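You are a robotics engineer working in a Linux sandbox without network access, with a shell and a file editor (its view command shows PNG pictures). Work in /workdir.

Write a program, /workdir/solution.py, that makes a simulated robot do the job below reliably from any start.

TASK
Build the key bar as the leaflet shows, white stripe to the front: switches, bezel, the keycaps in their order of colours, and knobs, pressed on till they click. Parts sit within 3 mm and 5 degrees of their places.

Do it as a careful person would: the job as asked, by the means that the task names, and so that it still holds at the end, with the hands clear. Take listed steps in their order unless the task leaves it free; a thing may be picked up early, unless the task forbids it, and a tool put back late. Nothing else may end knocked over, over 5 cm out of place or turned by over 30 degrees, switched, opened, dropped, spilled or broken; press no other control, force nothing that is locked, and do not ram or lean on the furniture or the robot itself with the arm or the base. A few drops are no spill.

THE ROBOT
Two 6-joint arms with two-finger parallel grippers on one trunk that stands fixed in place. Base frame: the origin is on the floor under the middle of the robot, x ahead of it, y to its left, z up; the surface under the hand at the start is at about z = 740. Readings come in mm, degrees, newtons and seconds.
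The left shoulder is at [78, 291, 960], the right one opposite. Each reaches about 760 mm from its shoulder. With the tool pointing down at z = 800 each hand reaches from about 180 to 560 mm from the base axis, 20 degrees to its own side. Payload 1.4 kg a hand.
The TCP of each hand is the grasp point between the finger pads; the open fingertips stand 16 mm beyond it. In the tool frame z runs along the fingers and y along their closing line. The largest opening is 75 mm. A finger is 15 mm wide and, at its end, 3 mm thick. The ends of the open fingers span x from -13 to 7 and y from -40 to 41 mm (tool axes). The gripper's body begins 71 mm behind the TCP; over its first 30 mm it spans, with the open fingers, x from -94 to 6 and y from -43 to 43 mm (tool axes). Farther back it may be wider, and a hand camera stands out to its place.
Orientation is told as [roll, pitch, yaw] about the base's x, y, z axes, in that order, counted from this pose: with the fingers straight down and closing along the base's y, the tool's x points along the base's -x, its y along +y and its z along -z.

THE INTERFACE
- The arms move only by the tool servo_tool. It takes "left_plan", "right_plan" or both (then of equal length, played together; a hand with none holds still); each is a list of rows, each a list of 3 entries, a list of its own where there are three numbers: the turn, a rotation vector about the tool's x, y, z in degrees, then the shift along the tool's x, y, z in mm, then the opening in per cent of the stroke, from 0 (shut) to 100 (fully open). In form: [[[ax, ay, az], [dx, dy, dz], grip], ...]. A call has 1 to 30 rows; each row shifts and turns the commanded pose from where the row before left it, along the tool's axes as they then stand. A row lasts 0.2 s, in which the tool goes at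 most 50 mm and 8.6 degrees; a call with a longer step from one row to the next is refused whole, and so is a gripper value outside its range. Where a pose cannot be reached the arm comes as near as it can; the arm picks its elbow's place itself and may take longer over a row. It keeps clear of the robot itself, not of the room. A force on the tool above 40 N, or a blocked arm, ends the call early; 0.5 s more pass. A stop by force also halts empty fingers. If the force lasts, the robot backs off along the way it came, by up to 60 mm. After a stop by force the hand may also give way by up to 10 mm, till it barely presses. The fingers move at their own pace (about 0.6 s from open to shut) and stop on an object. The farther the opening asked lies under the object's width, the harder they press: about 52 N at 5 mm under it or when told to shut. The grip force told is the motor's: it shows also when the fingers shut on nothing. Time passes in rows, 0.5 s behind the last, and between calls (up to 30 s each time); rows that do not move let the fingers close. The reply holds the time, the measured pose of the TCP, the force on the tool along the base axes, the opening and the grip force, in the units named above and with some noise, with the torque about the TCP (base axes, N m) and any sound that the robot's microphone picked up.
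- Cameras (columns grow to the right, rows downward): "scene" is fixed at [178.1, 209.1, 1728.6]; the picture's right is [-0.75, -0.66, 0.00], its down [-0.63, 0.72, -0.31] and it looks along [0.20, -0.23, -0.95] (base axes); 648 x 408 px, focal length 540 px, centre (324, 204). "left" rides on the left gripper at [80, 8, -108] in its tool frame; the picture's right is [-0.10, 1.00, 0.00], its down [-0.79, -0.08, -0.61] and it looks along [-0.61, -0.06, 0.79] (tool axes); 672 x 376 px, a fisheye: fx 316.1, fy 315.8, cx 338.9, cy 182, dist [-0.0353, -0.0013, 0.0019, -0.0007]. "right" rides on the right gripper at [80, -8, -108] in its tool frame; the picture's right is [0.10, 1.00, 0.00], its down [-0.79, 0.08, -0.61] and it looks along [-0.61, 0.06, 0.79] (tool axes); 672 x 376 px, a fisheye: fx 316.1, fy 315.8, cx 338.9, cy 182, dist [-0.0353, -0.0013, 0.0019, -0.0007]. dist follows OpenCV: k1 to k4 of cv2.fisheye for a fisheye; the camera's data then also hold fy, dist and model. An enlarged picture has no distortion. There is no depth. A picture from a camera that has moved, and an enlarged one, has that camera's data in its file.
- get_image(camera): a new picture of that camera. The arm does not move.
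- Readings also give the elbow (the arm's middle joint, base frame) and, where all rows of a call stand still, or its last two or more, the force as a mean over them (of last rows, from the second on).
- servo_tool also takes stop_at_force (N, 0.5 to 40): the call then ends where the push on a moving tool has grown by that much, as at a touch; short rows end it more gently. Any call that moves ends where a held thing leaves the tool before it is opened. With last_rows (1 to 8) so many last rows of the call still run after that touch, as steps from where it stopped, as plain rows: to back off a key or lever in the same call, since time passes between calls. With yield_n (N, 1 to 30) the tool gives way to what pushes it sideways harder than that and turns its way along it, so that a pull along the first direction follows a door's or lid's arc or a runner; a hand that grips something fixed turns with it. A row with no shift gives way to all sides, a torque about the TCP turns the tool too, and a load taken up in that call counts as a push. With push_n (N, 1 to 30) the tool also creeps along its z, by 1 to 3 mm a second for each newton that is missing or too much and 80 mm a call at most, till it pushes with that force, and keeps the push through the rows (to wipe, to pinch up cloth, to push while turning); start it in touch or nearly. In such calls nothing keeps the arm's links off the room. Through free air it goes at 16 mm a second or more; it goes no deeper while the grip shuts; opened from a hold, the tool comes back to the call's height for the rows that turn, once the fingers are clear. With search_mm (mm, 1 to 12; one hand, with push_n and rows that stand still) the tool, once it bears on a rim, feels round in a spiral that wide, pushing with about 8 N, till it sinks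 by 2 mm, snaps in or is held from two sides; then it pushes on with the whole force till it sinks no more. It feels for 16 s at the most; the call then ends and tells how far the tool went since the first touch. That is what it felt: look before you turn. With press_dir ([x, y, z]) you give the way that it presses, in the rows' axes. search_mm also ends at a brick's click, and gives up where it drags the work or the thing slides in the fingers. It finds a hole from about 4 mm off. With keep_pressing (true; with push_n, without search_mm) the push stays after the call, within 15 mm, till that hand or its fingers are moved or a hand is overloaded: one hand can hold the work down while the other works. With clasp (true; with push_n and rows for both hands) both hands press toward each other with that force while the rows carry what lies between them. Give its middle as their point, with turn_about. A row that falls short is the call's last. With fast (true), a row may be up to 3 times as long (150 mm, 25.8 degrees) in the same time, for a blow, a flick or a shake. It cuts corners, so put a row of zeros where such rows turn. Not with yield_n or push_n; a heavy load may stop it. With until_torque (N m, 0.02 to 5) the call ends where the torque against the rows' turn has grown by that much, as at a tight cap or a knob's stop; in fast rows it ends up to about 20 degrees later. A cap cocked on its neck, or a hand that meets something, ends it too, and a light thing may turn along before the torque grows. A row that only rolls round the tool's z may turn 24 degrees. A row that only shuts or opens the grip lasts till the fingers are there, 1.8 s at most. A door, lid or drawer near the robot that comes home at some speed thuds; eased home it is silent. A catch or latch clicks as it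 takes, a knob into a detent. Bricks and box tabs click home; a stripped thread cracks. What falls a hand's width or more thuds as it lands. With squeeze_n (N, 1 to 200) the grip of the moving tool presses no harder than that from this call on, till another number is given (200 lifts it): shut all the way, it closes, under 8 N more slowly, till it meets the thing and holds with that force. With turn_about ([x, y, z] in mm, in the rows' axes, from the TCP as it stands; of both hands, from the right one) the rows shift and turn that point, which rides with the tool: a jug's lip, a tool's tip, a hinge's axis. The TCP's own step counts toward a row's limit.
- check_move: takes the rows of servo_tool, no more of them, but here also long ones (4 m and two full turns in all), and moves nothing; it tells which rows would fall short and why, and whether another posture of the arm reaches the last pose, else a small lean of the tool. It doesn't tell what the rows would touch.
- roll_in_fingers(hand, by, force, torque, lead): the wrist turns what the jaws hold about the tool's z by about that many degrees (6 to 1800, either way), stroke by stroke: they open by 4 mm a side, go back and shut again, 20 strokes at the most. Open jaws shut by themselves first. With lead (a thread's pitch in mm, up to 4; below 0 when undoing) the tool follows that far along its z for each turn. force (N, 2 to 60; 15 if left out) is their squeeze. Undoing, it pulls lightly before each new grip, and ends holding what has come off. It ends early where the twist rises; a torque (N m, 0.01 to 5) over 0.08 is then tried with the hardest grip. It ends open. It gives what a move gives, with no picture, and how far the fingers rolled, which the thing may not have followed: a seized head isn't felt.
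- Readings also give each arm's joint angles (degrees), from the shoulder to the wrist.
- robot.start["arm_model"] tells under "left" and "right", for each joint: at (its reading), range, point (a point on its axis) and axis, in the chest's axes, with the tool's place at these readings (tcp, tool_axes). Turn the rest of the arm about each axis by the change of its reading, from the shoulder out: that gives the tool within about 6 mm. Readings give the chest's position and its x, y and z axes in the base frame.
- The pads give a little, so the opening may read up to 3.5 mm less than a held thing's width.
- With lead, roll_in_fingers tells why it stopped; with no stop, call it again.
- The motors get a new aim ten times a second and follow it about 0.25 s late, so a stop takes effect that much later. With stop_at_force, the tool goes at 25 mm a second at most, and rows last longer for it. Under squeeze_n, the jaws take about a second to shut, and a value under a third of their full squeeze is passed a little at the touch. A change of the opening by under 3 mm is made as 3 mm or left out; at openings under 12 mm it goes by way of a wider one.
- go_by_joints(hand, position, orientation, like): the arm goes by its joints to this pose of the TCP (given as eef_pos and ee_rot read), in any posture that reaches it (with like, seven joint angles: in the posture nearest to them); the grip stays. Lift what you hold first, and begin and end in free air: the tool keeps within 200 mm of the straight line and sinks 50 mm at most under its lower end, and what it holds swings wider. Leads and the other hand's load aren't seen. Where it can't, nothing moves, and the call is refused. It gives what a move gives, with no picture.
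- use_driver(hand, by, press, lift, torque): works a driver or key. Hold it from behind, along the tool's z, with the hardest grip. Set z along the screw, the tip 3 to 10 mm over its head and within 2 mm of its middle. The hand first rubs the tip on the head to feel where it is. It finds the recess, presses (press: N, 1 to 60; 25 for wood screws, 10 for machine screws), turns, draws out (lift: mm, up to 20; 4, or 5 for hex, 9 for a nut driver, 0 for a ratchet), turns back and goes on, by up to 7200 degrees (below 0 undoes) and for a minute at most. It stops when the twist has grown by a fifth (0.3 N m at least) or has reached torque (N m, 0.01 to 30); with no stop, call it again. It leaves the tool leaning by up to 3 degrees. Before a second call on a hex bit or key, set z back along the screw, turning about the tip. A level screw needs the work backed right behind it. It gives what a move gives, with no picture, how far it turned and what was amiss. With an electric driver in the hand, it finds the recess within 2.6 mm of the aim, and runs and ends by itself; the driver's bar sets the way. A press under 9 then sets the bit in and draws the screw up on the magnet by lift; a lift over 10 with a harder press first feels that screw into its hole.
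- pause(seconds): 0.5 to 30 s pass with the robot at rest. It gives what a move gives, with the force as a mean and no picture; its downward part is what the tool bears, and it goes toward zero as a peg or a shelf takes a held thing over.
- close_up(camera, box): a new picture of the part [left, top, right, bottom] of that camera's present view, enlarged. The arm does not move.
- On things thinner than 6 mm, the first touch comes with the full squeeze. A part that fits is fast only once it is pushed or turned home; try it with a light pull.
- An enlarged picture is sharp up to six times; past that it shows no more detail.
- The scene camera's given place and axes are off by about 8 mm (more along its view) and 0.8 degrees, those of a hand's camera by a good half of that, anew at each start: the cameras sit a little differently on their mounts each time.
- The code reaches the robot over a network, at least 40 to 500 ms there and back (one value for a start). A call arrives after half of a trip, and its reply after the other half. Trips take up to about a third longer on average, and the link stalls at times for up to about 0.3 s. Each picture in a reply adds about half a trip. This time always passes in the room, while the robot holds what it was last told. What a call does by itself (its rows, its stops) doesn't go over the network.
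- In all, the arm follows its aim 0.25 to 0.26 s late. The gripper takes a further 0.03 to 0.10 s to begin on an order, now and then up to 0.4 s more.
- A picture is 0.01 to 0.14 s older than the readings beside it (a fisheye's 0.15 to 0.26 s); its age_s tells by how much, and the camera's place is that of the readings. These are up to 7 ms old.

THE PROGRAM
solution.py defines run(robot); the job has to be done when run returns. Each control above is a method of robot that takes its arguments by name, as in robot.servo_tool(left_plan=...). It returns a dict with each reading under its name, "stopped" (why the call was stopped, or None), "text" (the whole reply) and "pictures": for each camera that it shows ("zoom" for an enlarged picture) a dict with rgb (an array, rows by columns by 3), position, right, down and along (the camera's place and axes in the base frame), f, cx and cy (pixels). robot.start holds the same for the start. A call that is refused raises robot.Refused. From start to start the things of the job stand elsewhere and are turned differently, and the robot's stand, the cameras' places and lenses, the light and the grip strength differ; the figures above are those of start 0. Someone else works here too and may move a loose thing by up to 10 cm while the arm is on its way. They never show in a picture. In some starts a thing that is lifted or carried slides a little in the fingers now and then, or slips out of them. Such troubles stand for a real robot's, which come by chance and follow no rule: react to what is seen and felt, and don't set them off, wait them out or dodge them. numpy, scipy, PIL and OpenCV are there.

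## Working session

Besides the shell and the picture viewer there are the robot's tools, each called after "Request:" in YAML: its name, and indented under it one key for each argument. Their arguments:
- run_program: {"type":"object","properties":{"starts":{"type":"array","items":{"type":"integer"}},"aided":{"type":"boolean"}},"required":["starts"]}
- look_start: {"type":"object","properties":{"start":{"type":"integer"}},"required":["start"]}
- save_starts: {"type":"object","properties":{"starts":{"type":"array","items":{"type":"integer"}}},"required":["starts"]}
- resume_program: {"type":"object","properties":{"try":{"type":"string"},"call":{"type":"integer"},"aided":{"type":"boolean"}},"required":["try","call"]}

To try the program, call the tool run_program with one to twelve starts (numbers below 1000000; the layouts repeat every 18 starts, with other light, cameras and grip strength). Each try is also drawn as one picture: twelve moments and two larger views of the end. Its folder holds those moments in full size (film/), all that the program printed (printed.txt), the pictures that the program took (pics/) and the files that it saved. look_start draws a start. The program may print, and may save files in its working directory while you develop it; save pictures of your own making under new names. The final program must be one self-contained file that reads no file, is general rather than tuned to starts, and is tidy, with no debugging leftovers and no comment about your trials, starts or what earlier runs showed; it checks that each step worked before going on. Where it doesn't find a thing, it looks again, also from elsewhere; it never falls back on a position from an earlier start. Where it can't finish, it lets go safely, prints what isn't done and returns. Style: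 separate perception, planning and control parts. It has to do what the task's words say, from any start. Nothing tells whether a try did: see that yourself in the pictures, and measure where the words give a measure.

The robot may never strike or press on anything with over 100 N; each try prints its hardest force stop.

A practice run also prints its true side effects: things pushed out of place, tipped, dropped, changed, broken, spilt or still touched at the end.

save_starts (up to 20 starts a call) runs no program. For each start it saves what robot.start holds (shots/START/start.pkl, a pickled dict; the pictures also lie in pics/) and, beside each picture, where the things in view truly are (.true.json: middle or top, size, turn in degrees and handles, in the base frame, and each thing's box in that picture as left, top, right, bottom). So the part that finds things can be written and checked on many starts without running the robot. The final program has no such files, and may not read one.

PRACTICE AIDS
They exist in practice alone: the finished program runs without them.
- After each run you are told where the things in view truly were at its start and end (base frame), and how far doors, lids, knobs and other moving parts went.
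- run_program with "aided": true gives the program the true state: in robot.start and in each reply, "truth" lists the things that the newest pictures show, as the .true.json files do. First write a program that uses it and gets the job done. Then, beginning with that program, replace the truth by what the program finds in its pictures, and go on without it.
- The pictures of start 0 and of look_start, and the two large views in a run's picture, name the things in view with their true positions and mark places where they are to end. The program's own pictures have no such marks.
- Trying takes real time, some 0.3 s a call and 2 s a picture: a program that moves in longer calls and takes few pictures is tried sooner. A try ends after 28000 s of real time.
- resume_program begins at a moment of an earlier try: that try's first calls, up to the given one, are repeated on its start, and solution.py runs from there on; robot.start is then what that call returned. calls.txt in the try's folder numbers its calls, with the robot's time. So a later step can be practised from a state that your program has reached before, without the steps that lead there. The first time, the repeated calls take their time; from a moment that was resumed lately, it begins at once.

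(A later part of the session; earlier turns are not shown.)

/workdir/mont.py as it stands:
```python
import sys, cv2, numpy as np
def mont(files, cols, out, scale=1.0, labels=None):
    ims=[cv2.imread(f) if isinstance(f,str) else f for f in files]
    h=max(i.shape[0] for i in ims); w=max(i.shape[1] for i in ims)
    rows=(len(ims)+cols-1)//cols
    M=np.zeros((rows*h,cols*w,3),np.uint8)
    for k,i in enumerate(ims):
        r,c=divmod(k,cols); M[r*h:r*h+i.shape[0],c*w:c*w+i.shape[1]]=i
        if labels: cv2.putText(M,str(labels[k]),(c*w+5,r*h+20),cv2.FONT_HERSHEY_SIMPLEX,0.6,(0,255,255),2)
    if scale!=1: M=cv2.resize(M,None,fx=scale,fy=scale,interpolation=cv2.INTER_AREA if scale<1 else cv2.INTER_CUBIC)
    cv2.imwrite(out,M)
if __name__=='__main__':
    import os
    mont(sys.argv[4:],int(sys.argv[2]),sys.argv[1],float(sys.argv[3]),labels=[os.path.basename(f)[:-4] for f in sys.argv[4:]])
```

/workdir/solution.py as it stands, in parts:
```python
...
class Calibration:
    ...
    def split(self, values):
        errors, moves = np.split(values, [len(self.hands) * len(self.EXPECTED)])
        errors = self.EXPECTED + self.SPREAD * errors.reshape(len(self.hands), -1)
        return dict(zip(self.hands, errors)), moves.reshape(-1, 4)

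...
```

View /tmp/end.png

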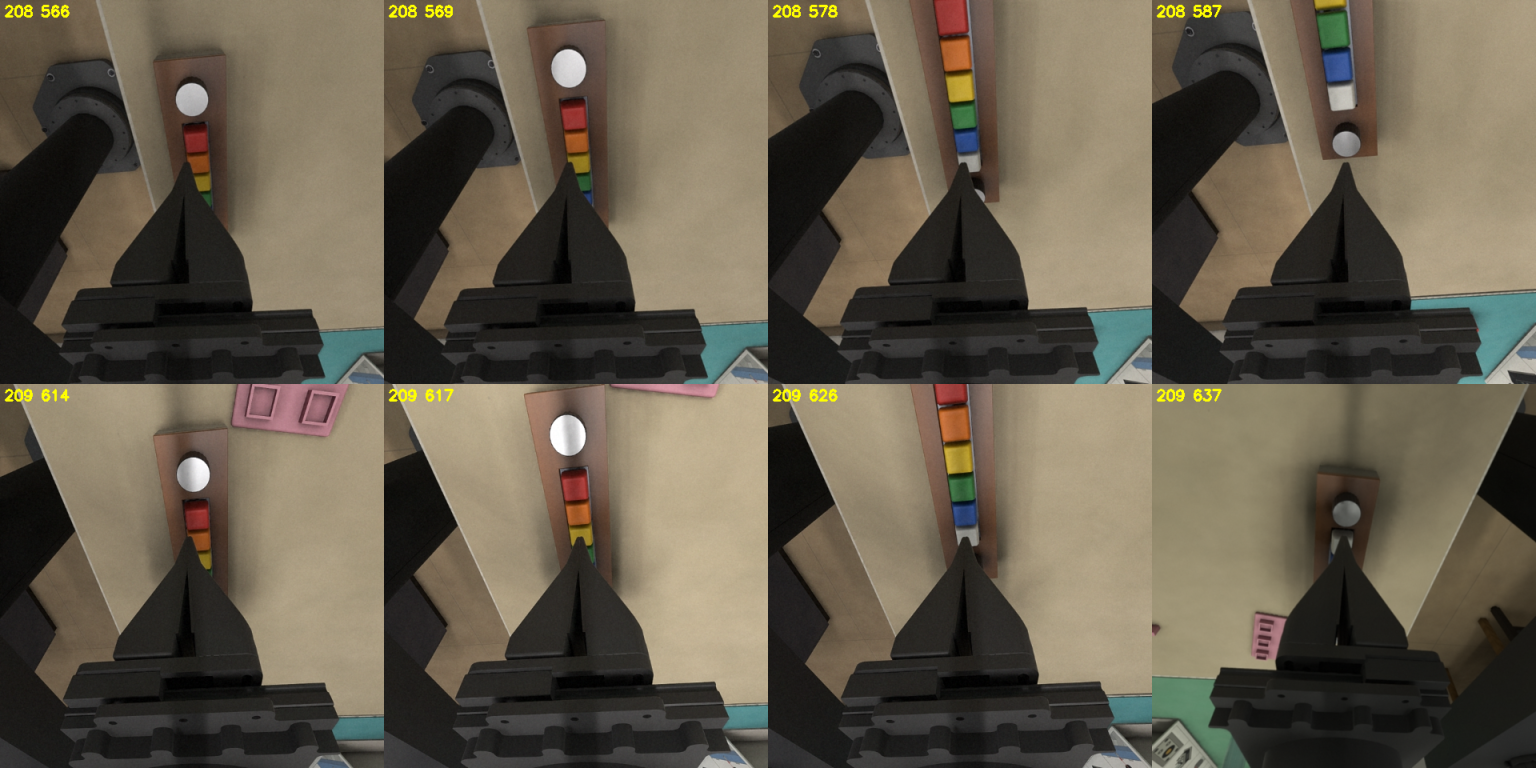

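Request:
run_program:
  starts: [216,217,218,219,220,221,222,223,224,225,226,227]

```text
start 216: the program ran to its end; ended at 680 s after 501 calls; force stops 0; side effects: none; picture: runs/068_start216/film.png
truly, at the start (base frame, mm): key bar case middle [389.0, 25.0, 758.0], turned -47.0 degrees; wooden bezel middle [574.0, 166.0, 756.0], turned -97.0 degrees; key switch middle [377.0, 280.0, 755.0], turned -116.0 degrees; key switch middle [361.0, 248.0, 755.0], turned -116.0 degrees; key switch middle [346.0, 216.0, 755.0], turned -116.0 degrees; key switch middle [411.0, 264.0, 755.0], turned -116.0 degrees; key switch middle [395.0, 232.0, 755.0], turned -116.0 degrees; key switch middle [380.0, 199.0, 755.0], turned -116.0 degrees; red keycap middle [464.0, -169.0, 746.0], turned -122.0 degrees; orange keycap middle [317.0, -228.0, 746.0], turned 87.0 degrees; yellow keycap middle [536.0, -155.0, 746.0], turned -117.0 degrees; green keycap middle [425.0, -92.0, 746.0], turned -96.0 degrees; blue keycap middle [330.0, -147.0, 746.0], turned -76.0 degrees; white keycap middle [381.0, -238.0, 746.0], turned -57.0 degrees; black volume knob middle [597.0, -71.0, 748.0], turned -78.0 degrees; black volume knob middle [581.0, -190.0, 748.0], turned -119.0 degrees
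truly, at the end (base frame, mm): key bar case middle [366.0, 11.0, 758.0], turned -89.0 degrees; wooden bezel middle [366.0, 11.0, 763.0], turned -89.0 degrees; key switch middle [366.0, 40.0, 763.0], turned -179.0 degrees; key switch middle [367.0, -17.0, 763.0], turned -180.0 degrees; key switch middle [366.0, 21.0, 763.0], turned -179.0 degrees; key switch middle [366.0, 2.0, 763.0], turned 179.0 degrees; key switch middle [367.0, -36.0, 763.0], turned -180.0 degrees; key switch middle [366.0, 59.0, 763.0], turned -89.0 degrees; red keycap middle [366.0, 59.0, 773.0], turned -89.0 degrees; orange keycap middle [366.0, 40.0, 773.0], turned 91.0 degrees; yellow keycap middle [366.0, 21.0, 773.0], turned 1.0 degrees; green keycap middle [366.0, 2.0, 773.0], turned 2.0 degrees; blue keycap middle [367.0, -17.0, 773.0], turned 1.0 degrees; white keycap middle [367.0, -36.0, 773.0], turned 91.0 degrees; black volume knob middle [367.0, -69.0, 775.0], turned -13.0 degrees; black volume knob middle [365.0, 91.0, 775.0], turned 102.0 degrees
The key bar is built.

start 217: the program ran to its end; ended at 772 s after 499 calls; force stops 0; side effects: none; picture: runs/068_start217/film.png
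truly, at the start (base frame, mm): key bar case middle [389.0, -55.0, 758.0], turned -101.0 degrees; wooden bezel middle [530.0, -17.0, 756.0], turned -83.0 degrees; key switch middle [397.0, 193.0, 755.0], turned -57.0 degrees; key switch middle [416.0, 163.0, 755.0], turned -57.0 degrees; key switch middle [436.0, 132.0, 755.0], turned -57.0 degrees; key switch middle [428.0, 213.0, 755.0], turned -57.0 degrees; key switch middle [448.0, 183.0, 755.0], turned -57.0 degrees; key switch middle [468.0, 153.0, 755.0], turned -57.0 degrees; red keycap middle [478.0, -342.0, 746.0], turned -171.0 degrees; orange keycap middle [530.0, -306.0, 746.0], turned -92.0 degrees; yellow keycap middle [286.0, -83.0, 746.0], turned -88.0 degrees; green keycap middle [454.0, -206.0, 746.0], turned -112.0 degrees; blue keycap middle [408.0, -221.0, 746.0], turned -119.0 degrees; white keycap middle [322.0, -238.0, 746.0], turned -87.0 degrees; black volume knob middle [476.0, -246.0, 748.0], turned -95.0 degrees; black volume knob middle [538.0, -231.0, 748.0], turned -74.0 degrees
truly, at the end (base frame, mm): key bar case middle [360.0, -16.0, 758.0], turned -89.0 degrees; wooden bezel middle [360.0, -17.0, 763.0], turned -90.0 degrees; key switch middle [360.0, -26.0, 763.0], turned -90.0 degrees; key switch middle [360.0, -45.0, 763.0], turned -90.0 degrees; key switch middle [360.0, -64.0, 763.0], turned -90.0 degrees; key switch middle [360.0, -7.0, 763.0], turned -90.0 degrees; key switch middle [359.0, 12.0, 763.0], turned -89.0 degrees; key switch middle [359.0, 31.0, 763.0], turned -89.0 degrees; red keycap middle [359.0, 31.0, 773.0], turned 1.0 degrees; orange keycap middle [359.0, 12.0, 773.0], turned 92.0 degrees; yellow keycap middle [360.0, -7.0, 773.0], turned -89.0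 degrees; green keycap middle [360.0, -26.0, 773.0], turned -89.0 degrees; blue keycap middle [360.0, -45.0, 773.0], turned 1.0 degrees; white keycap middle [360.0, -64.0, 773.0], turned 91.0 degrees; black volume knob middle [359.0, 64.0, 775.0], turned 33.0 degrees; black volume knob middle [360.0, -96.0, 775.0], turned 102.0 degrees
The key bar is built.

start 218: the program ran to its end; ended at 656 s after 518 calls; force stops 0; side effects: none; picture: runs/068_start218/film.png
truly, at the start (base frame, mm): key bar case middle [431.0, -13.0, 758.0], turned -150.0 degrees; wooden bezel middle [600.0, 173.0, 756.0], turned -98.0 degrees; key switch middle [464.0, 190.0, 755.0], turned -81.0 degrees; key switch middle [469.0, 155.0, 755.0], turned -81.0 degrees; key switch middle [475.0, 119.0, 755.0], turned -81.0 degrees; key switch middle [501.0, 196.0, 755.0], turned -81.0 degrees; key switch middle [507.0, 161.0, 755.0], turned -81.0 degrees; key switch middle [512.0, 125.0, 755.0], turned -81.0 degrees; red keycap middle [394.0, -223.0, 746.0], turned -70.0 degrees; orange keycap middle [548.0, -281.0, 746.0], turned -47.0 degrees; yellow keycap middle [541.0, -196.0, 746.0], turned -94.0 degrees; green keycap middle [374.0, -157.0, 746.0], turned -98.0 degrees; blue keycap middle [335.0, -124.0, 746.0], turned -99.0 degrees; white keycap middle [403.0, -301.0, 746.0], turned -93.0 degrees; black volume knob middle [506.0, -120.0, 748.0], turned -103.0 degrees; black volume knob middle [611.0, -228.0, 748.0], turned 166.0 degrees
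truly, at the end (base frame, mm): key bar case middle [384.0, 6.0, 758.0], turned -90.0 degrees; wooden bezel middle [384.0, 6.0, 763.0], turned 91.0 degrees; key switch middle [384.0, 15.0, 763.0], turned -89.0 degrees; key switch middle [384.0, -4.0, 763.0], turned -89.0 degrees; key switch middle [384.0, 53.0, 763.0], turned -89.0 degrees; key switch middle [384.0, 34.0, 763.0], turned -89.0 degrees; key switch middle [384.0, -23.0, 763.0], turned -89.0 degrees; key switch middle [384.0, -42.0, 763.0], turned -90.0 degrees; red keycap middle [384.0, 53.0, 773.0], turned 90.0 degrees; orange keycap middle [384.0, 34.0, 773.0], turned 91.0 degrees; yellow keycap middle [384.0, 15.0, 773.0], turned -90.0 degrees; green keycap middle [384.0, -4.0, 773.0], turned 1.0 degrees; blue keycap middle [384.0, -23.0, 773.0], turned -89.0 degrees; white keycap middle [384.0, -42.0, 773.0], turned 90.0 degrees; black volume knob middle [383.0, 86.0, 775.0], turned 77.0 degrees; black volume knob middle [385.0, -74.0, 775.0], turned -12.0 degrees
The key bar is built.

start 219: the program ran to its end; ended at 968 s after 573 calls; force stops 0; side effects: none; picture: runs/068_start219/film.png
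truly, at the start (base frame, mm): key bar case middle [579.0, 9.0, 758.0], turned -147.0 degrees; wooden bezel middle [620.0, 215.0, 756.0], turned -88.0 degrees; key switch middle [412.0, 290.0, 755.0], turned -70.0 degrees; key switch middle [425.0, 256.0, 755.0], turned -70.0 degrees; key switch middle [437.0, 222.0, 755.0], turned -70.0 degrees; key switch middle [448.0, 303.0, 755.0], turned -70.0 degrees; key switch middle [461.0, 269.0, 755.0], turned -70.0 degrees; key switch middle [473.0, 235.0, 755.0], turned -70.0 degrees; red keycap middle [453.0, -50.0, 746.0], turned -113.0 degrees; orange keycap middle [360.0, -144.0, 746.0], turned 99.0 degrees; yellow keycap middle [522.0, -123.0, 746.0], turned -103.0 degrees; green keycap middle [467.0, -165.0, 746.0], turned -65.0 degrees; blue keycap middle [531.0, -161.0, 746.0], turned -63.0 degrees; white keycap middle [352.0, -240.0, 746.0], turned -77.0 degrees; black volume knob middle [646.0, -114.0, 748.0], turned -109.0 degrees; black volume knob middle [587.0, -165.0, 748.0], turned 76.0 degrees
truly, at the end (base frame, mm): key bar case middle [386.0, 5.0, 758.0], turned -91.0 degrees; wooden bezel middle [386.0, 5.0, 763.0], turned -91.0 degrees; key switch middle [386.0, -24.0, 763.0], turned -91.0 degrees; key switch middle [387.0, 52.0, 763.0], turned -91.0 degrees; key switch middle [387.0, 33.0, 763.0], turned -92.0 degrees; key switch middle [385.0, -43.0, 763.0], turned -91.0 degrees; key switch middle [386.0, 14.0, 763.0], turned -91.0 degrees; key switch middle [386.0, -5.0, 763.0], turned -92.0 degrees; red keycap middle [387.0, 52.0, 773.0], turned 89.0 degrees; orange keycap middle [387.0, 33.0, 773.0], turned 179.0 degrees; yellow keycap middle [386.0, 14.0, 773.0], turned -91.0 degrees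; green keycap middle [386.0, -5.0, 773.0], turned -1.0 degrees; blue keycap middle [386.0, -24.0, 773.0], turned -91.0 degrees; white keycap middle [385.0, -43.0, 773.0], turned 89.0 degrees; black volume knob middle [385.0, -75.0, 775.0], turned 133.0 degrees; black volume knob middle [388.0, 85.0, 775.0], turned -30.0 degrees
Setback: the left arm stopped in row 3 (left hand): the held thing left the tool; the commanded pose is now the measured one.
The key bar is built.

start 220: the program ran to its end; ended at 1094 s after 637 calls; force stops 0; side effects: none; picture: runs/068_start220/film.png
truly, at the start (base frame, mm): key bar case middle [445.0, 63.0, 758.0], turned -59.0 degrees; wooden bezel middle [573.0, 211.0, 756.0], turned -99.0 degrees; key switch middle [344.0, 305.0, 755.0], turned -69.0 degrees; key switch middle [357.0, 271.0, 755.0], turned -69.0 degrees; key switch middle [370.0, 238.0, 755.0], turned -69.0 degrees; key switch middle [379.0, 319.0, 755.0], turned -69.0 degrees; key switch middle [392.0, 285.0, 755.0], turned -69.0 degrees; key switch middle [405.0, 252.0, 755.0], turned -69.0 degrees; red keycap middle [481.0, -174.0, 746.0], turned -81.0 degrees; orange keycap middle [422.0, -205.0, 746.0], turned -107.0 degrees; yellow keycap middle [470.0, -94.0, 746.0], turned -63.0 degrees; green keycap middle [407.0, -155.0, 746.0], turned -125.0 degrees; blue keycap middle [298.0, 54.0, 746.0], turned -164.0 degrees; white keycap middle [360.0, -117.0, 746.0], turned -79.0 degrees; black volume knob middle [571.0, -72.0, 748.0], turned -85.0 degrees; black volume knob middle [559.0, -126.0, 748.0], turned -98.0 degrees
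truly, at the end (base frame, mm): key bar case middle [367.0, 35.0, 758.0], turned -90.0 degrees; wooden bezel middle [367.0, 35.0, 763.0], turned -89.0 degrees; key switch middle [367.0, 25.0, 763.0], turned -89.0 degrees; key switch middle [367.0, 44.0, 763.0], turned -90.0 degrees; key switch middle [367.0, 83.0, 763.0], turned -89.0 degrees; key switch middle [367.0, -13.0, 763.0], turned -90.0 degrees; key switch middle [367.0, 6.0, 763.0], turned -90.0 degrees; key switch middle [367.0, 63.0, 763.0], turned -89.0 degrees; red keycap middle [367.0, 83.0, 773.0], turned -89.0 degrees; orange keycap middle [367.0, 63.0, 773.0], turned 0.0 degrees; yellow keycap middle [367.0, 44.0, 773.0], turned -90.0 degrees; green keycap middle [367.0, 25.0, 773.0], turned 0.0 degrees; blue keycap middle [367.0, 6.0, 773.0], turned 180.0 degrees; white keycap middle [367.0, -13.0, 773.0], turned 0.0 degrees; black volume knob middle [367.0, -45.0, 775.0], turned -110.0 degrees; black volume knob middle [366.0, 115.0, 775.0], turned 70.0 degrees
Setback: the red keycap is not on its seat.
The key bar is built.

start 221: the program ran to its end; ended at 748 s after 569 calls; force stops 0; side effects: none; picture: runs/068_start221/film.png
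truly, at the start (base frame, mm): key bar case middle [525.0, 18.0, 758.0], turned -107.0 degrees; wooden bezel middle [660.0, 197.0, 756.0], turned -97.0 degrees; key switch middle [479.0, 253.0, 755.0], turned -91.0 degrees; key switch middle [478.0, 217.0, 755.0], turned -91.0 degrees; key switch middle [477.0, 181.0, 755.0], turned -91.0 degrees; key switch middle [517.0, 253.0, 755.0], turned -91.0 degrees; key switch middle [516.0, 217.0, 755.0], turned -91.0 degrees; key switch middle [512.0, 150.0, 748.0], turned 67.0 degrees; red keycap middle [374.0, -76.0, 746.0], turned -100.0 degrees; orange keycap middle [588.0, -198.0, 746.0], turned -96.0 degrees; yellow keycap middle [389.0, -27.0, 746.0], turned -65.0 degrees; green keycap middle [396.0, -136.0, 746.0], turned -65.0 degrees; blue keycap middle [494.0, -128.0, 746.0], turned -116.0 degrees; white keycap middle [530.0, -223.0, 746.0], turned -134.0 degrees; black volume knob middle [637.0, -67.0, 748.0], turned -94.0 degrees; black volume knob middle [576.0, -246.0, 748.0], turned -66.0 degrees
truly, at the end (base frame, mm): key bar case middle [404.0, 35.0, 758.0], turned -89.0 degrees; wooden bezel middle [404.0, 34.0, 763.0], turned -89.0 degrees; key switch middle [403.0, 82.0, 763.0], turned -90.0 degrees; key switch middle [404.0, 25.0, 763.0], turned -90.0 degrees; key switch middle [403.0, 63.0, 763.0], turned -89.0 degrees; key switch middle [404.0, 44.0, 763.0], turned -89.0 degrees; key switch middle [404.0, 6.0, 763.0], turned -89.0 degrees; key switch middle [404.0, -13.0, 763.0], turned 91.0 degrees; red keycap middle [403.0, 82.0, 773.0], turned -179.0 degrees; orange keycap middle [403.0, 63.0, 773.0], turned 2.0 degrees; yellow keycap middle [404.0, 44.0, 773.0], turned -179.0 degrees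; green keycap middle [404.0, 25.0, 773.0], turned 91.0 degrees; blue keycap middle [404.0, 6.0, 773.0], turned 0.0 degrees; white keycap middle [404.0, -13.0, 773.0], turned 0.0 degrees; black volume knob middle [404.0, -45.0, 775.0], turned -106.0 degrees; black volume knob middle [403.0, 115.0, 775.0], turned 133.0 degrees
The key bar is built.

start 222: the program ran to its end; ended at 1112 s after 640 calls; force stops 0; side effects: none; picture: runs/068_start222/film.png
truly, at the start (base frame, mm): key bar case middle [588.0, -38.0, 758.0], turned -7.0 degrees; wooden bezel middle [647.0, 121.0, 756.0], turned -70.0 degrees; key switch middle [517.0, 239.0, 755.0], turned -123.0 degrees; key switch middle [498.0, 209.0, 755.0], turned -123.0 degrees; key switch middle [478.0, 179.0, 755.0], turned -123.0 degrees; key switch middle [549.0, 218.0, 755.0], turned -123.0 degrees; key switch middle [530.0, 188.0, 755.0], turned -123.0 degrees; key switch middle [510.0, 158.0, 755.0], turned -123.0 degrees; red keycap middle [559.0, -124.0, 746.0], turned 49.0 degrees; orange keycap middle [405.0, -143.0, 746.0], turned -87.0 degrees; yellow keycap middle [420.0, -73.0, 746.0], turned 74.0 degrees; green keycap middle [545.0, -209.0, 746.0], turned -82.0 degrees; blue keycap middle [486.0, -177.0, 746.0], turned -88.0 degrees; white keycap middle [541.0, -164.0, 746.0], turned -99.0 degrees; black volume knob middle [681.0, -110.0, 748.0], turned -109.0 degrees; black volume knob middle [669.0, -156.0, 748.0], turned -103.0 degrees
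truly, at the end (base frame, mm): key bar case middle [395.0, 8.0, 758.0], turned -90.0 degrees; wooden bezel middle [395.0, 9.0, 763.0], turned -90.0 degrees; key switch middle [395.0, 18.0, 763.0], turned 90.0 degrees; key switch middle [395.0, 37.0, 763.0], turned 90.0 degrees; key switch middle [395.0, 56.0, 763.0], turned -180.0 degrees; key switch middle [395.0, -39.0, 763.0], turned 90.0 degrees; key switch middle [395.0, -20.0, 763.0], turned 91.0 degrees; key switch middle [395.0, -1.0, 763.0], turned 91.0 degrees; red keycap middle [395.0, 56.0, 773.0], turned 90.0 degrees; orange keycap middle [395.0, 37.0, 773.0], turned 0.0 degrees; yellow keycap middle [395.0, 18.0, 773.0], turned -179.0 degrees; green keycap middle [395.0, -1.0, 773.0], turned 90.0 degrees; blue keycap middle [395.0, -20.0, 773.0], turned 0.0 degrees; white keycap middle [395.0, -39.0, 773.0], turned -89.0 degrees; black volume knob middle [395.0, -72.0, 775.0], turned 140.0 degrees; black volume knob middle [394.0, 88.0, 775.0], turned 157.0 degrees
Setback: the left arm stopped in row 4 (left hand): the held thing left the tool; the commanded pose is now the measured one.
Setback: the right arm stopped in row 8 (right hand): the held thing left the tool; the commanded pose is now the measured one.
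The key bar is built.

start 223: the program ran to its end; ended at 983 s after 637 calls; force stops 0; side effects: none; picture: runs/068_start223/film.png
truly, at the start (base frame, mm): key bar case middle [324.0, 235.0, 758.0], turned -91.0 degrees; wooden bezel middle [555.0, 299.0, 756.0], turned -96.0 degrees; key switch middle [423.0, 344.0, 755.0], turned -100.0 degrees; key switch middle [417.0, 308.0, 755.0], turned -100.0 degrees; key switch middle [396.0, 242.0, 748.0], turned -3.0 degrees; key switch middle [460.0, 337.0, 755.0], turned -100.0 degrees; key switch middle [454.0, 302.0, 755.0], turned -100.0 degrees; key switch middle [448.0, 266.0, 755.0], turned -100.0 degrees; red keycap middle [481.0, 34.0, 746.0], turned -82.0 degrees; orange keycap middle [561.0, -37.0, 746.0], turned -82.0 degrees; yellow keycap middle [512.0, -46.0, 746.0], turned -65.0 degrees; green keycap middle [529.0, 20.0, 746.0], turned -125.0 degrees; blue keycap middle [314.0, 38.0, 746.0], turned 27.0 degrees; white keycap middle [442.0, -157.0, 746.0], turned -108.0 degrees; black volume knob middle [418.0, 37.0, 748.0], turned -75.0 degrees; black volume knob middle [640.0, -91.0, 748.0], turned -103.0 degrees
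truly, at the end (base frame, mm): key bar case middle [323.0, 235.0, 758.0], turned -91.0 degrees; wooden bezel middle [324.0, 234.0, 763.0], turned -91.0 degrees; key switch middle [322.0, 187.0, 763.0], turned -1.0 degrees; key switch middle [323.0, 225.0, 763.0], turned 179.0 degrees; key switch middle [323.0, 206.0, 763.0], turned 179.0 degrees; red keycap middle [324.0, 282.0, 773.0], turned 178.0 degrees; orange keycap middle [324.0, 263.0, 773.0], turned -3.0 degrees; yellow keycap middle [324.0, 244.0, 773.0], turned 88.0 degrees; green keycap middle [323.0, 225.0, 773.0], turned -2.0 degrees; blue keycap middle [323.0, 206.0, 773.0], turned -92.0 degrees; white keycap middle [322.0, 187.0, 773.0], turned 179.0 degrees; black volume knob middle [325.0, 315.0, 775.0], turned -92.0 degrees; black volume knob middle [322.0, 155.0, 775.0], turned 130.0 degrees; black knurled nut middle [426.0, -552.0, 876.0], turned -90.0 degrees; blue hold-down bar middle [426.0, -552.0, 861.0], turned -90.0 degrees; hard disk middle [426.0, -486.0, 804.0], turned -90.0 degrees
Setback: the left arm stopped in row 3 (left hand): the held thing left the tool; the commanded pose is now the measured one.
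The key bar is built.

start 224: the program ran to its end; ended at 1061 s after 657 calls; force stops 0; side effects: none; picture: runs/068_start224/film.png
truly, at the start (base frame, mm): key bar case middle [523.0, -30.0, 758.0], turned 25.0 degrees; wooden bezel middle [627.0, 217.0, 756.0], turned -97.0 degrees; key switch middle [380.0, 156.0, 755.0], turned -88.0 degrees; key switch middle [381.0, 120.0, 755.0], turned -88.0 degrees; key switch middle [383.0, 84.0, 755.0], turned -88.0 degrees; key switch middle [418.0, 157.0, 755.0], turned -88.0 degrees; key switch middle [419.0, 121.0, 755.0], turned -88.0 degrees; key switch middle [420.0, 85.0, 755.0], turned -88.0 degrees; red keycap middle [396.0, -195.0, 746.0], turned -77.0 degrees; orange keycap middle [525.0, -279.0, 746.0], turned -13.0 degrees; yellow keycap middle [527.0, -126.0, 746.0], turned -125.0 degrees; green keycap middle [589.0, -194.0, 746.0], turned -83.0 degrees; blue keycap middle [425.0, -150.0, 746.0], turned -125.0 degrees; white keycap middle [583.0, -252.0, 746.0], turned -111.0 degrees; black volume knob middle [593.0, -148.0, 748.0], turned -143.0 degrees; black volume knob middle [613.0, -295.0, 748.0], turned 6.0 degrees
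truly, at the end (base frame, mm): key bar case middle [488.0, 175.0, 758.0], turned -91.0 degrees; wooden bezel middle [488.0, 176.0, 763.0], turned -91.0 degrees; key switch middle [488.0, 204.0, 763.0], turned 179.0 degrees; key switch middle [488.0, 166.0, 763.0], turned -91.0 degrees; key switch middle [488.0, 185.0, 763.0], turned 179.0 degrees; key switch middle [487.0, 147.0, 763.0], turned -91.0 degrees; key switch middle [489.0, 223.0, 763.0], turned 180.0 degrees; key switch middle [487.0, 128.0, 763.0], turned 89.0 degrees; red keycap middle [489.0, 223.0, 773.0], turned 0.0 degrees; orange keycap middle [488.0, 204.0, 773.0], turned -90.0 degrees; yellow keycap middle [488.0, 185.0, 773.0], turned 89.0 degrees; green keycap middle [488.0, 166.0, 773.0], turned 89.0 degrees; blue keycap middle [487.0, 147.0, 773.0], turned -91.0 degrees; white keycap middle [487.0, 128.0, 773.0], turned 89.0 degrees; black volume knob middle [489.0, 255.0, 775.0], turned -53.0 degrees; black volume knob middle [487.0, 95.0, 775.0], turned -158.0 degrees
The key bar is built.

start 225: the program ran to its end; ended at 1018 s after 719 calls; force stops 0; side effects: none; picture: runs/068_start225/film.png
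truly, at the start (base frame, mm): key bar case middle [688.0, -256.0, 758.0], turned 92.0 degrees; wooden bezel middle [737.0, 25.0, 756.0], turned -96.0 degrees; key switch middle [496.0, 60.0, 755.0], turned -82.0 degrees; key switch middle [501.0, 24.0, 755.0], turned -82.0 degrees; key switch middle [473.0, -6.0, 748.0], turned 79.0 degrees; key switch middle [533.0, 65.0, 755.0], turned -82.0 degrees; key switch middle [538.0, 30.0, 755.0], turned -82.0 degrees; key switch middle [543.0, -6.0, 755.0], turned -82.0 degrees; red keycap middle [379.0, -248.0, 746.0], turned -87.0 degrees; orange keycap middle [445.0, -280.0, 746.0], turned -118.0 degrees; yellow keycap middle [482.0, -112.0, 746.0], turned -80.0 degrees; green keycap middle [519.0, -204.0, 746.0], turned 99.0 degrees; blue keycap middle [415.0, -88.0, 746.0], turned -75.0 degrees; white keycap middle [453.0, -217.0, 746.0], turned -67.0 degrees; black volume knob middle [582.0, -230.0, 748.0], turned -125.0 degrees; black volume knob middle [582.0, -294.0, 748.0], turned -63.0 degrees
truly, at the end (base frame, mm): key bar case middle [413.0, -87.0, 758.0], turned -90.0 degrees; wooden bezel middle [413.0, -87.0, 763.0], turned -90.0 degrees; key switch middle [413.0, -39.0, 763.0], turned -90.0 degrees; key switch middle [413.0, -58.0, 763.0], turned 90.0 degrees; key switch middle [413.0, -134.0, 763.0], turned 1.0 degrees; key switch middle [413.0, -77.0, 763.0], turned -179.0 degrees; key switch middle [413.0, -96.0, 763.0], turned 90.0 degrees; key switch middle [413.0, -115.0, 763.0], turned 0.0 degrees; red keycap middle [413.0, -39.0, 773.0], turned 0.0 degrees; orange keycap middle [413.0, -58.0, 773.0], turned 1.0 degrees; yellow keycap middle [413.0, -77.0, 773.0], turned 1.0 degrees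; green keycap middle [413.0, -96.0, 773.0], turned 90.0 degrees; blue keycap middle [413.0, -115.0, 773.0], turned -179.0 degrees; white keycap middle [413.0, -134.0, 773.0], turned 91.0 degrees; black volume knob middle [413.0, -167.0, 775.0], turned -151.0 degrees; black volume knob middle [413.0, -7.0, 775.0], turned 128.0 degrees
Setback: the case did not come down on the table.
The key bar is built.

start 226: the program ran to its end; ended at 859 s after 617 calls; force stops 0; side effects: none; picture: runs/068_start226/film.png
truly, at the start (base frame, mm): key bar case middle [475.0, 155.0, 758.0], turned 159.0 degrees; wooden bezel middle [660.0, 362.0, 756.0], turned -96.0 degrees; key switch middle [548.0, 429.0, 755.0], turned -125.0 degrees; key switch middle [528.0, 400.0, 755.0], turned -125.0 degrees; key switch middle [507.0, 370.0, 755.0], turned -125.0 degrees; key switch middle [579.0, 408.0, 755.0], turned -125.0 degrees; key switch middle [559.0, 378.0, 755.0], turned -125.0 degrees; key switch middle [539.0, 348.0, 755.0], turned -125.0 degrees; red keycap middle [505.0, 33.0, 746.0], turned -69.0 degrees; orange keycap middle [586.0, -48.0, 746.0], turned -127.0 degrees; yellow keycap middle [409.0, 53.0, 746.0], turned -73.0 degrees; green keycap middle [528.0, -42.0, 746.0], turned -87.0 degrees; blue keycap middle [465.0, -28.0, 746.0], turned -72.0 degrees; white keycap middle [382.0, -3.0, 746.0], turned 97.0 degrees; black volume knob middle [631.0, 13.0, 748.0], turned -83.0 degrees; black volume knob middle [640.0, -80.0, 748.0], turned -113.0 degrees
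truly, at the end (base frame, mm): key bar case middle [404.0, 205.0, 758.0], turned -91.0 degrees; wooden bezel middle [404.0, 204.0, 763.0], turned -91.0 degrees; key switch middle [404.0, 214.0, 763.0], turned 180.0 degrees; key switch middle [403.0, 157.0, 763.0], turned 179.0 degrees; key switch middle [404.0, 252.0, 763.0], turned 179.0 degrees; key switch middle [403.0, 176.0, 763.0], turned 179.0 degrees; key switch middle [403.0, 195.0, 763.0], turned 89.0 degrees; key switch middle [404.0, 233.0, 763.0], turned 89.0 degrees; red keycap middle [404.0, 252.0, 773.0], turned 179.0 degrees; orange keycap middle [404.0, 233.0, 773.0], turned 89.0 degrees; yellow keycap middle [404.0, 214.0, 773.0], turned 179.0 degrees; green keycap middle [403.0, 195.0, 773.0], turned 179.0 degrees; blue keycap middle [403.0, 176.0, 773.0], turned -1.0 degrees; white keycap middle [403.0, 157.0, 773.0], turned 0.0 degrees; black volume knob middle [405.0, 285.0, 775.0], turned -148.0 degrees; black volume knob middle [402.0, 125.0, 775.0], turned 130.0 degrees
Setback: the fingers shut at 17.3 mm, not on the switch.
Setback: no way was found to move the switch.
The key bar is built.

start 227: the program ran to its end; ended at 777 s after 514 calls; force stops 0; side effects: none; picture: runs/068_start227/film.png
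truly, at the start (base frame, mm): key bar case middle [453.0, 18.0, 758.0], turned -117.0 degrees; wooden bezel middle [620.0, 131.0, 756.0], turned -93.0 degrees; key switch middle [423.0, 248.0, 755.0], turned -98.0 degrees; key switch middle [418.0, 213.0, 755.0], turned -98.0 degrees; key switch middle [413.0, 177.0, 755.0], turned -98.0 degrees; key switch middle [461.0, 243.0, 755.0], turned -98.0 degrees; key switch middle [455.0, 207.0, 755.0], turned -98.0 degrees; key switch middle [450.0, 172.0, 755.0], turned -98.0 degrees; red keycap middle [308.0, -234.0, 746.0], turned -116.0 degrees; orange keycap middle [546.0, -176.0, 746.0], turned -159.0 degrees; yellow keycap middle [426.0, -127.0, 746.0], turned 126.0 degrees; green keycap middle [343.0, -111.0, 746.0], turned -112.0 degrees; blue keycap middle [304.0, -54.0, 746.0], turned -97.0 degrees; white keycap middle [303.0, -181.0, 746.0], turned -108.0 degrees; black volume knob middle [569.0, -78.0, 748.0], turned -63.0 degrees; black volume knob middle [503.0, -122.0, 748.0], turned 69.0 degrees
truly, at the end (base frame, mm): key bar case middle [387.0, 20.0, 758.0], turned -89.0 degrees; wooden bezel middle [387.0, 21.0, 763.0], turned -89.0 degrees; key switch middle [387.0, -8.0, 763.0], turned -89.0 degrees; key switch middle [386.0, 30.0, 763.0], turned -89.0 degrees; key switch middle [386.0, 49.0, 763.0], turned -89.0 degrees; key switch middle [387.0, -27.0, 763.0], turned -89.0 degrees; key switch middle [387.0, 11.0, 763.0], turned -89.0 degrees; key switch middle [386.0, 68.0, 763.0], turned -89.0 degrees; red keycap middle [386.0, 68.0, 773.0], turned -88.0 degrees; orange keycap middle [386.0, 49.0, 773.0], turned 1.0 degrees; yellow keycap middle [386.0, 30.0, 773.0], turned -89.0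 degrees; green keycap middle [387.0, 11.0, 773.0], turned -88.0 degrees; blue keycap middle [387.0, -8.0, 773.0], turned -88.0 degrees; white keycap middle [387.0, -27.0, 773.0], turned -89.0 degrees; black volume knob middle [388.0, -59.0, 775.0], turned -176.0 degrees; black volume knob middle [386.0, 100.0, 775.0], turned 56.0 degrees
The key bar is built.
```

```bash
cd /workdir && cmp solution.py runs/068_start227/solution.py && cmp solution.py runs/067_start204/solution.py && echo same && python3 - <<'EOF'
import glob,json,re
for s in (219,220,222,223,226):
    d=f'runs/068_start{s}'
    fs=sorted(glob.glob(d+'/pics/*.png'))
    whole=[int(f.split('/')[-1][:3]) for f in fs if 'zoom' not in f and 'scene' not in f]
    groups=[]
    for w in whole:
        if groups and w-groups[-1][1]<25: groups[-1][1]=w
        else: groups.append([w,w])
    print(s,len(fs),groups)
EOF
```

```text
same
219 279 [[0, 89], [300, 348]]
220 321 [[0, 101], [355, 438]]
222 308 [[0, 89], [345, 388], [567, 602]]
223 312 [[0, 139], [473, 517]]
226 303 [[0, 90], [248, 303]]
```

View /workdir/runs/068_start220/film.png

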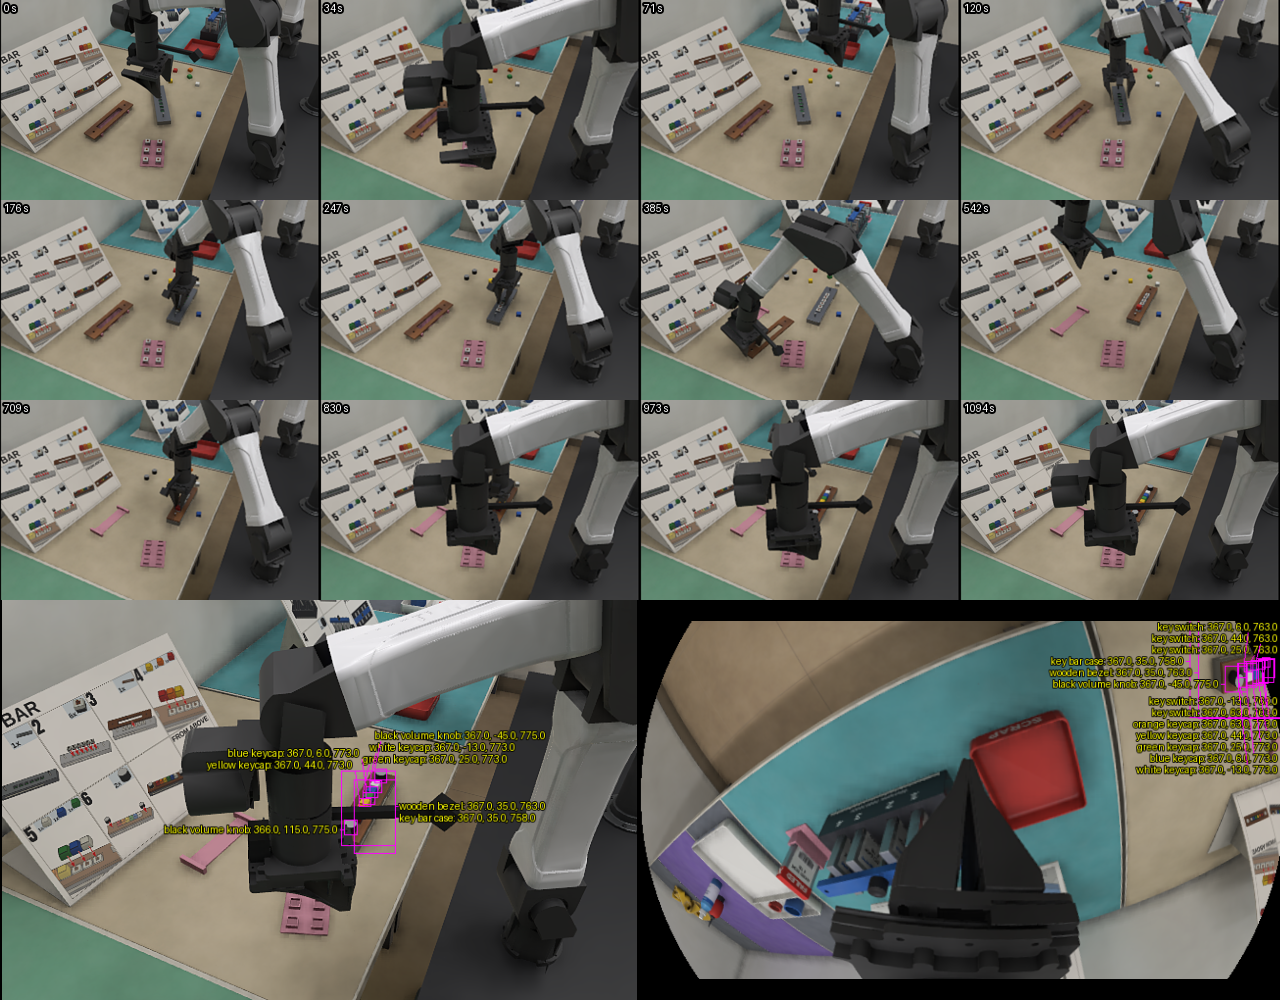

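```bash
cd /workdir && python3 - <<'EOF'
import glob,cv2
from mont import mont
fs=sorted(glob.glob('runs/068_start220/pics/*_zoom.png'))
n=lambda f:int(f.split('/')[-1][:3])
sel=[f for f in fs if n(f)<355][-9:]+[f for f in fs if n(f)>441][:11]
ims=[cv2.resize(cv2.imread(f),(300,300)) for f in sel]
mont(ims,5,'/tmp/r.png',1.0,[n(f) for f in sel])
EOF
```

```text
(no output)
```

View /tmp/r.png

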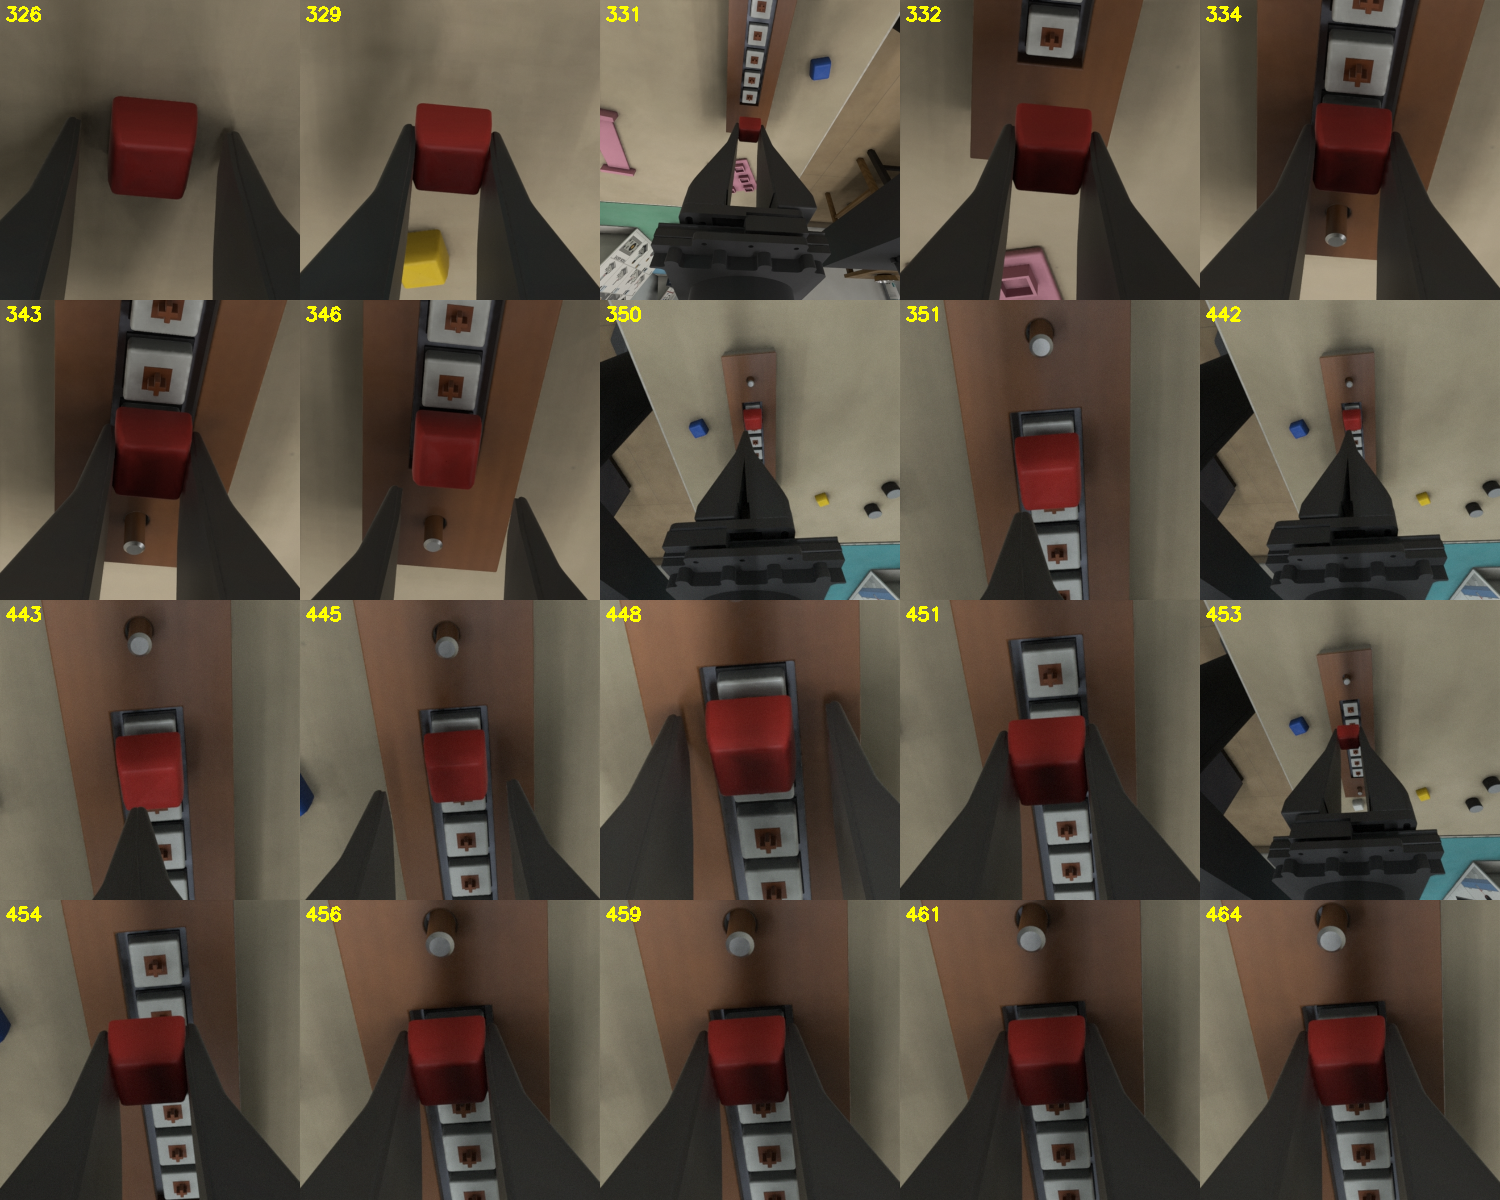

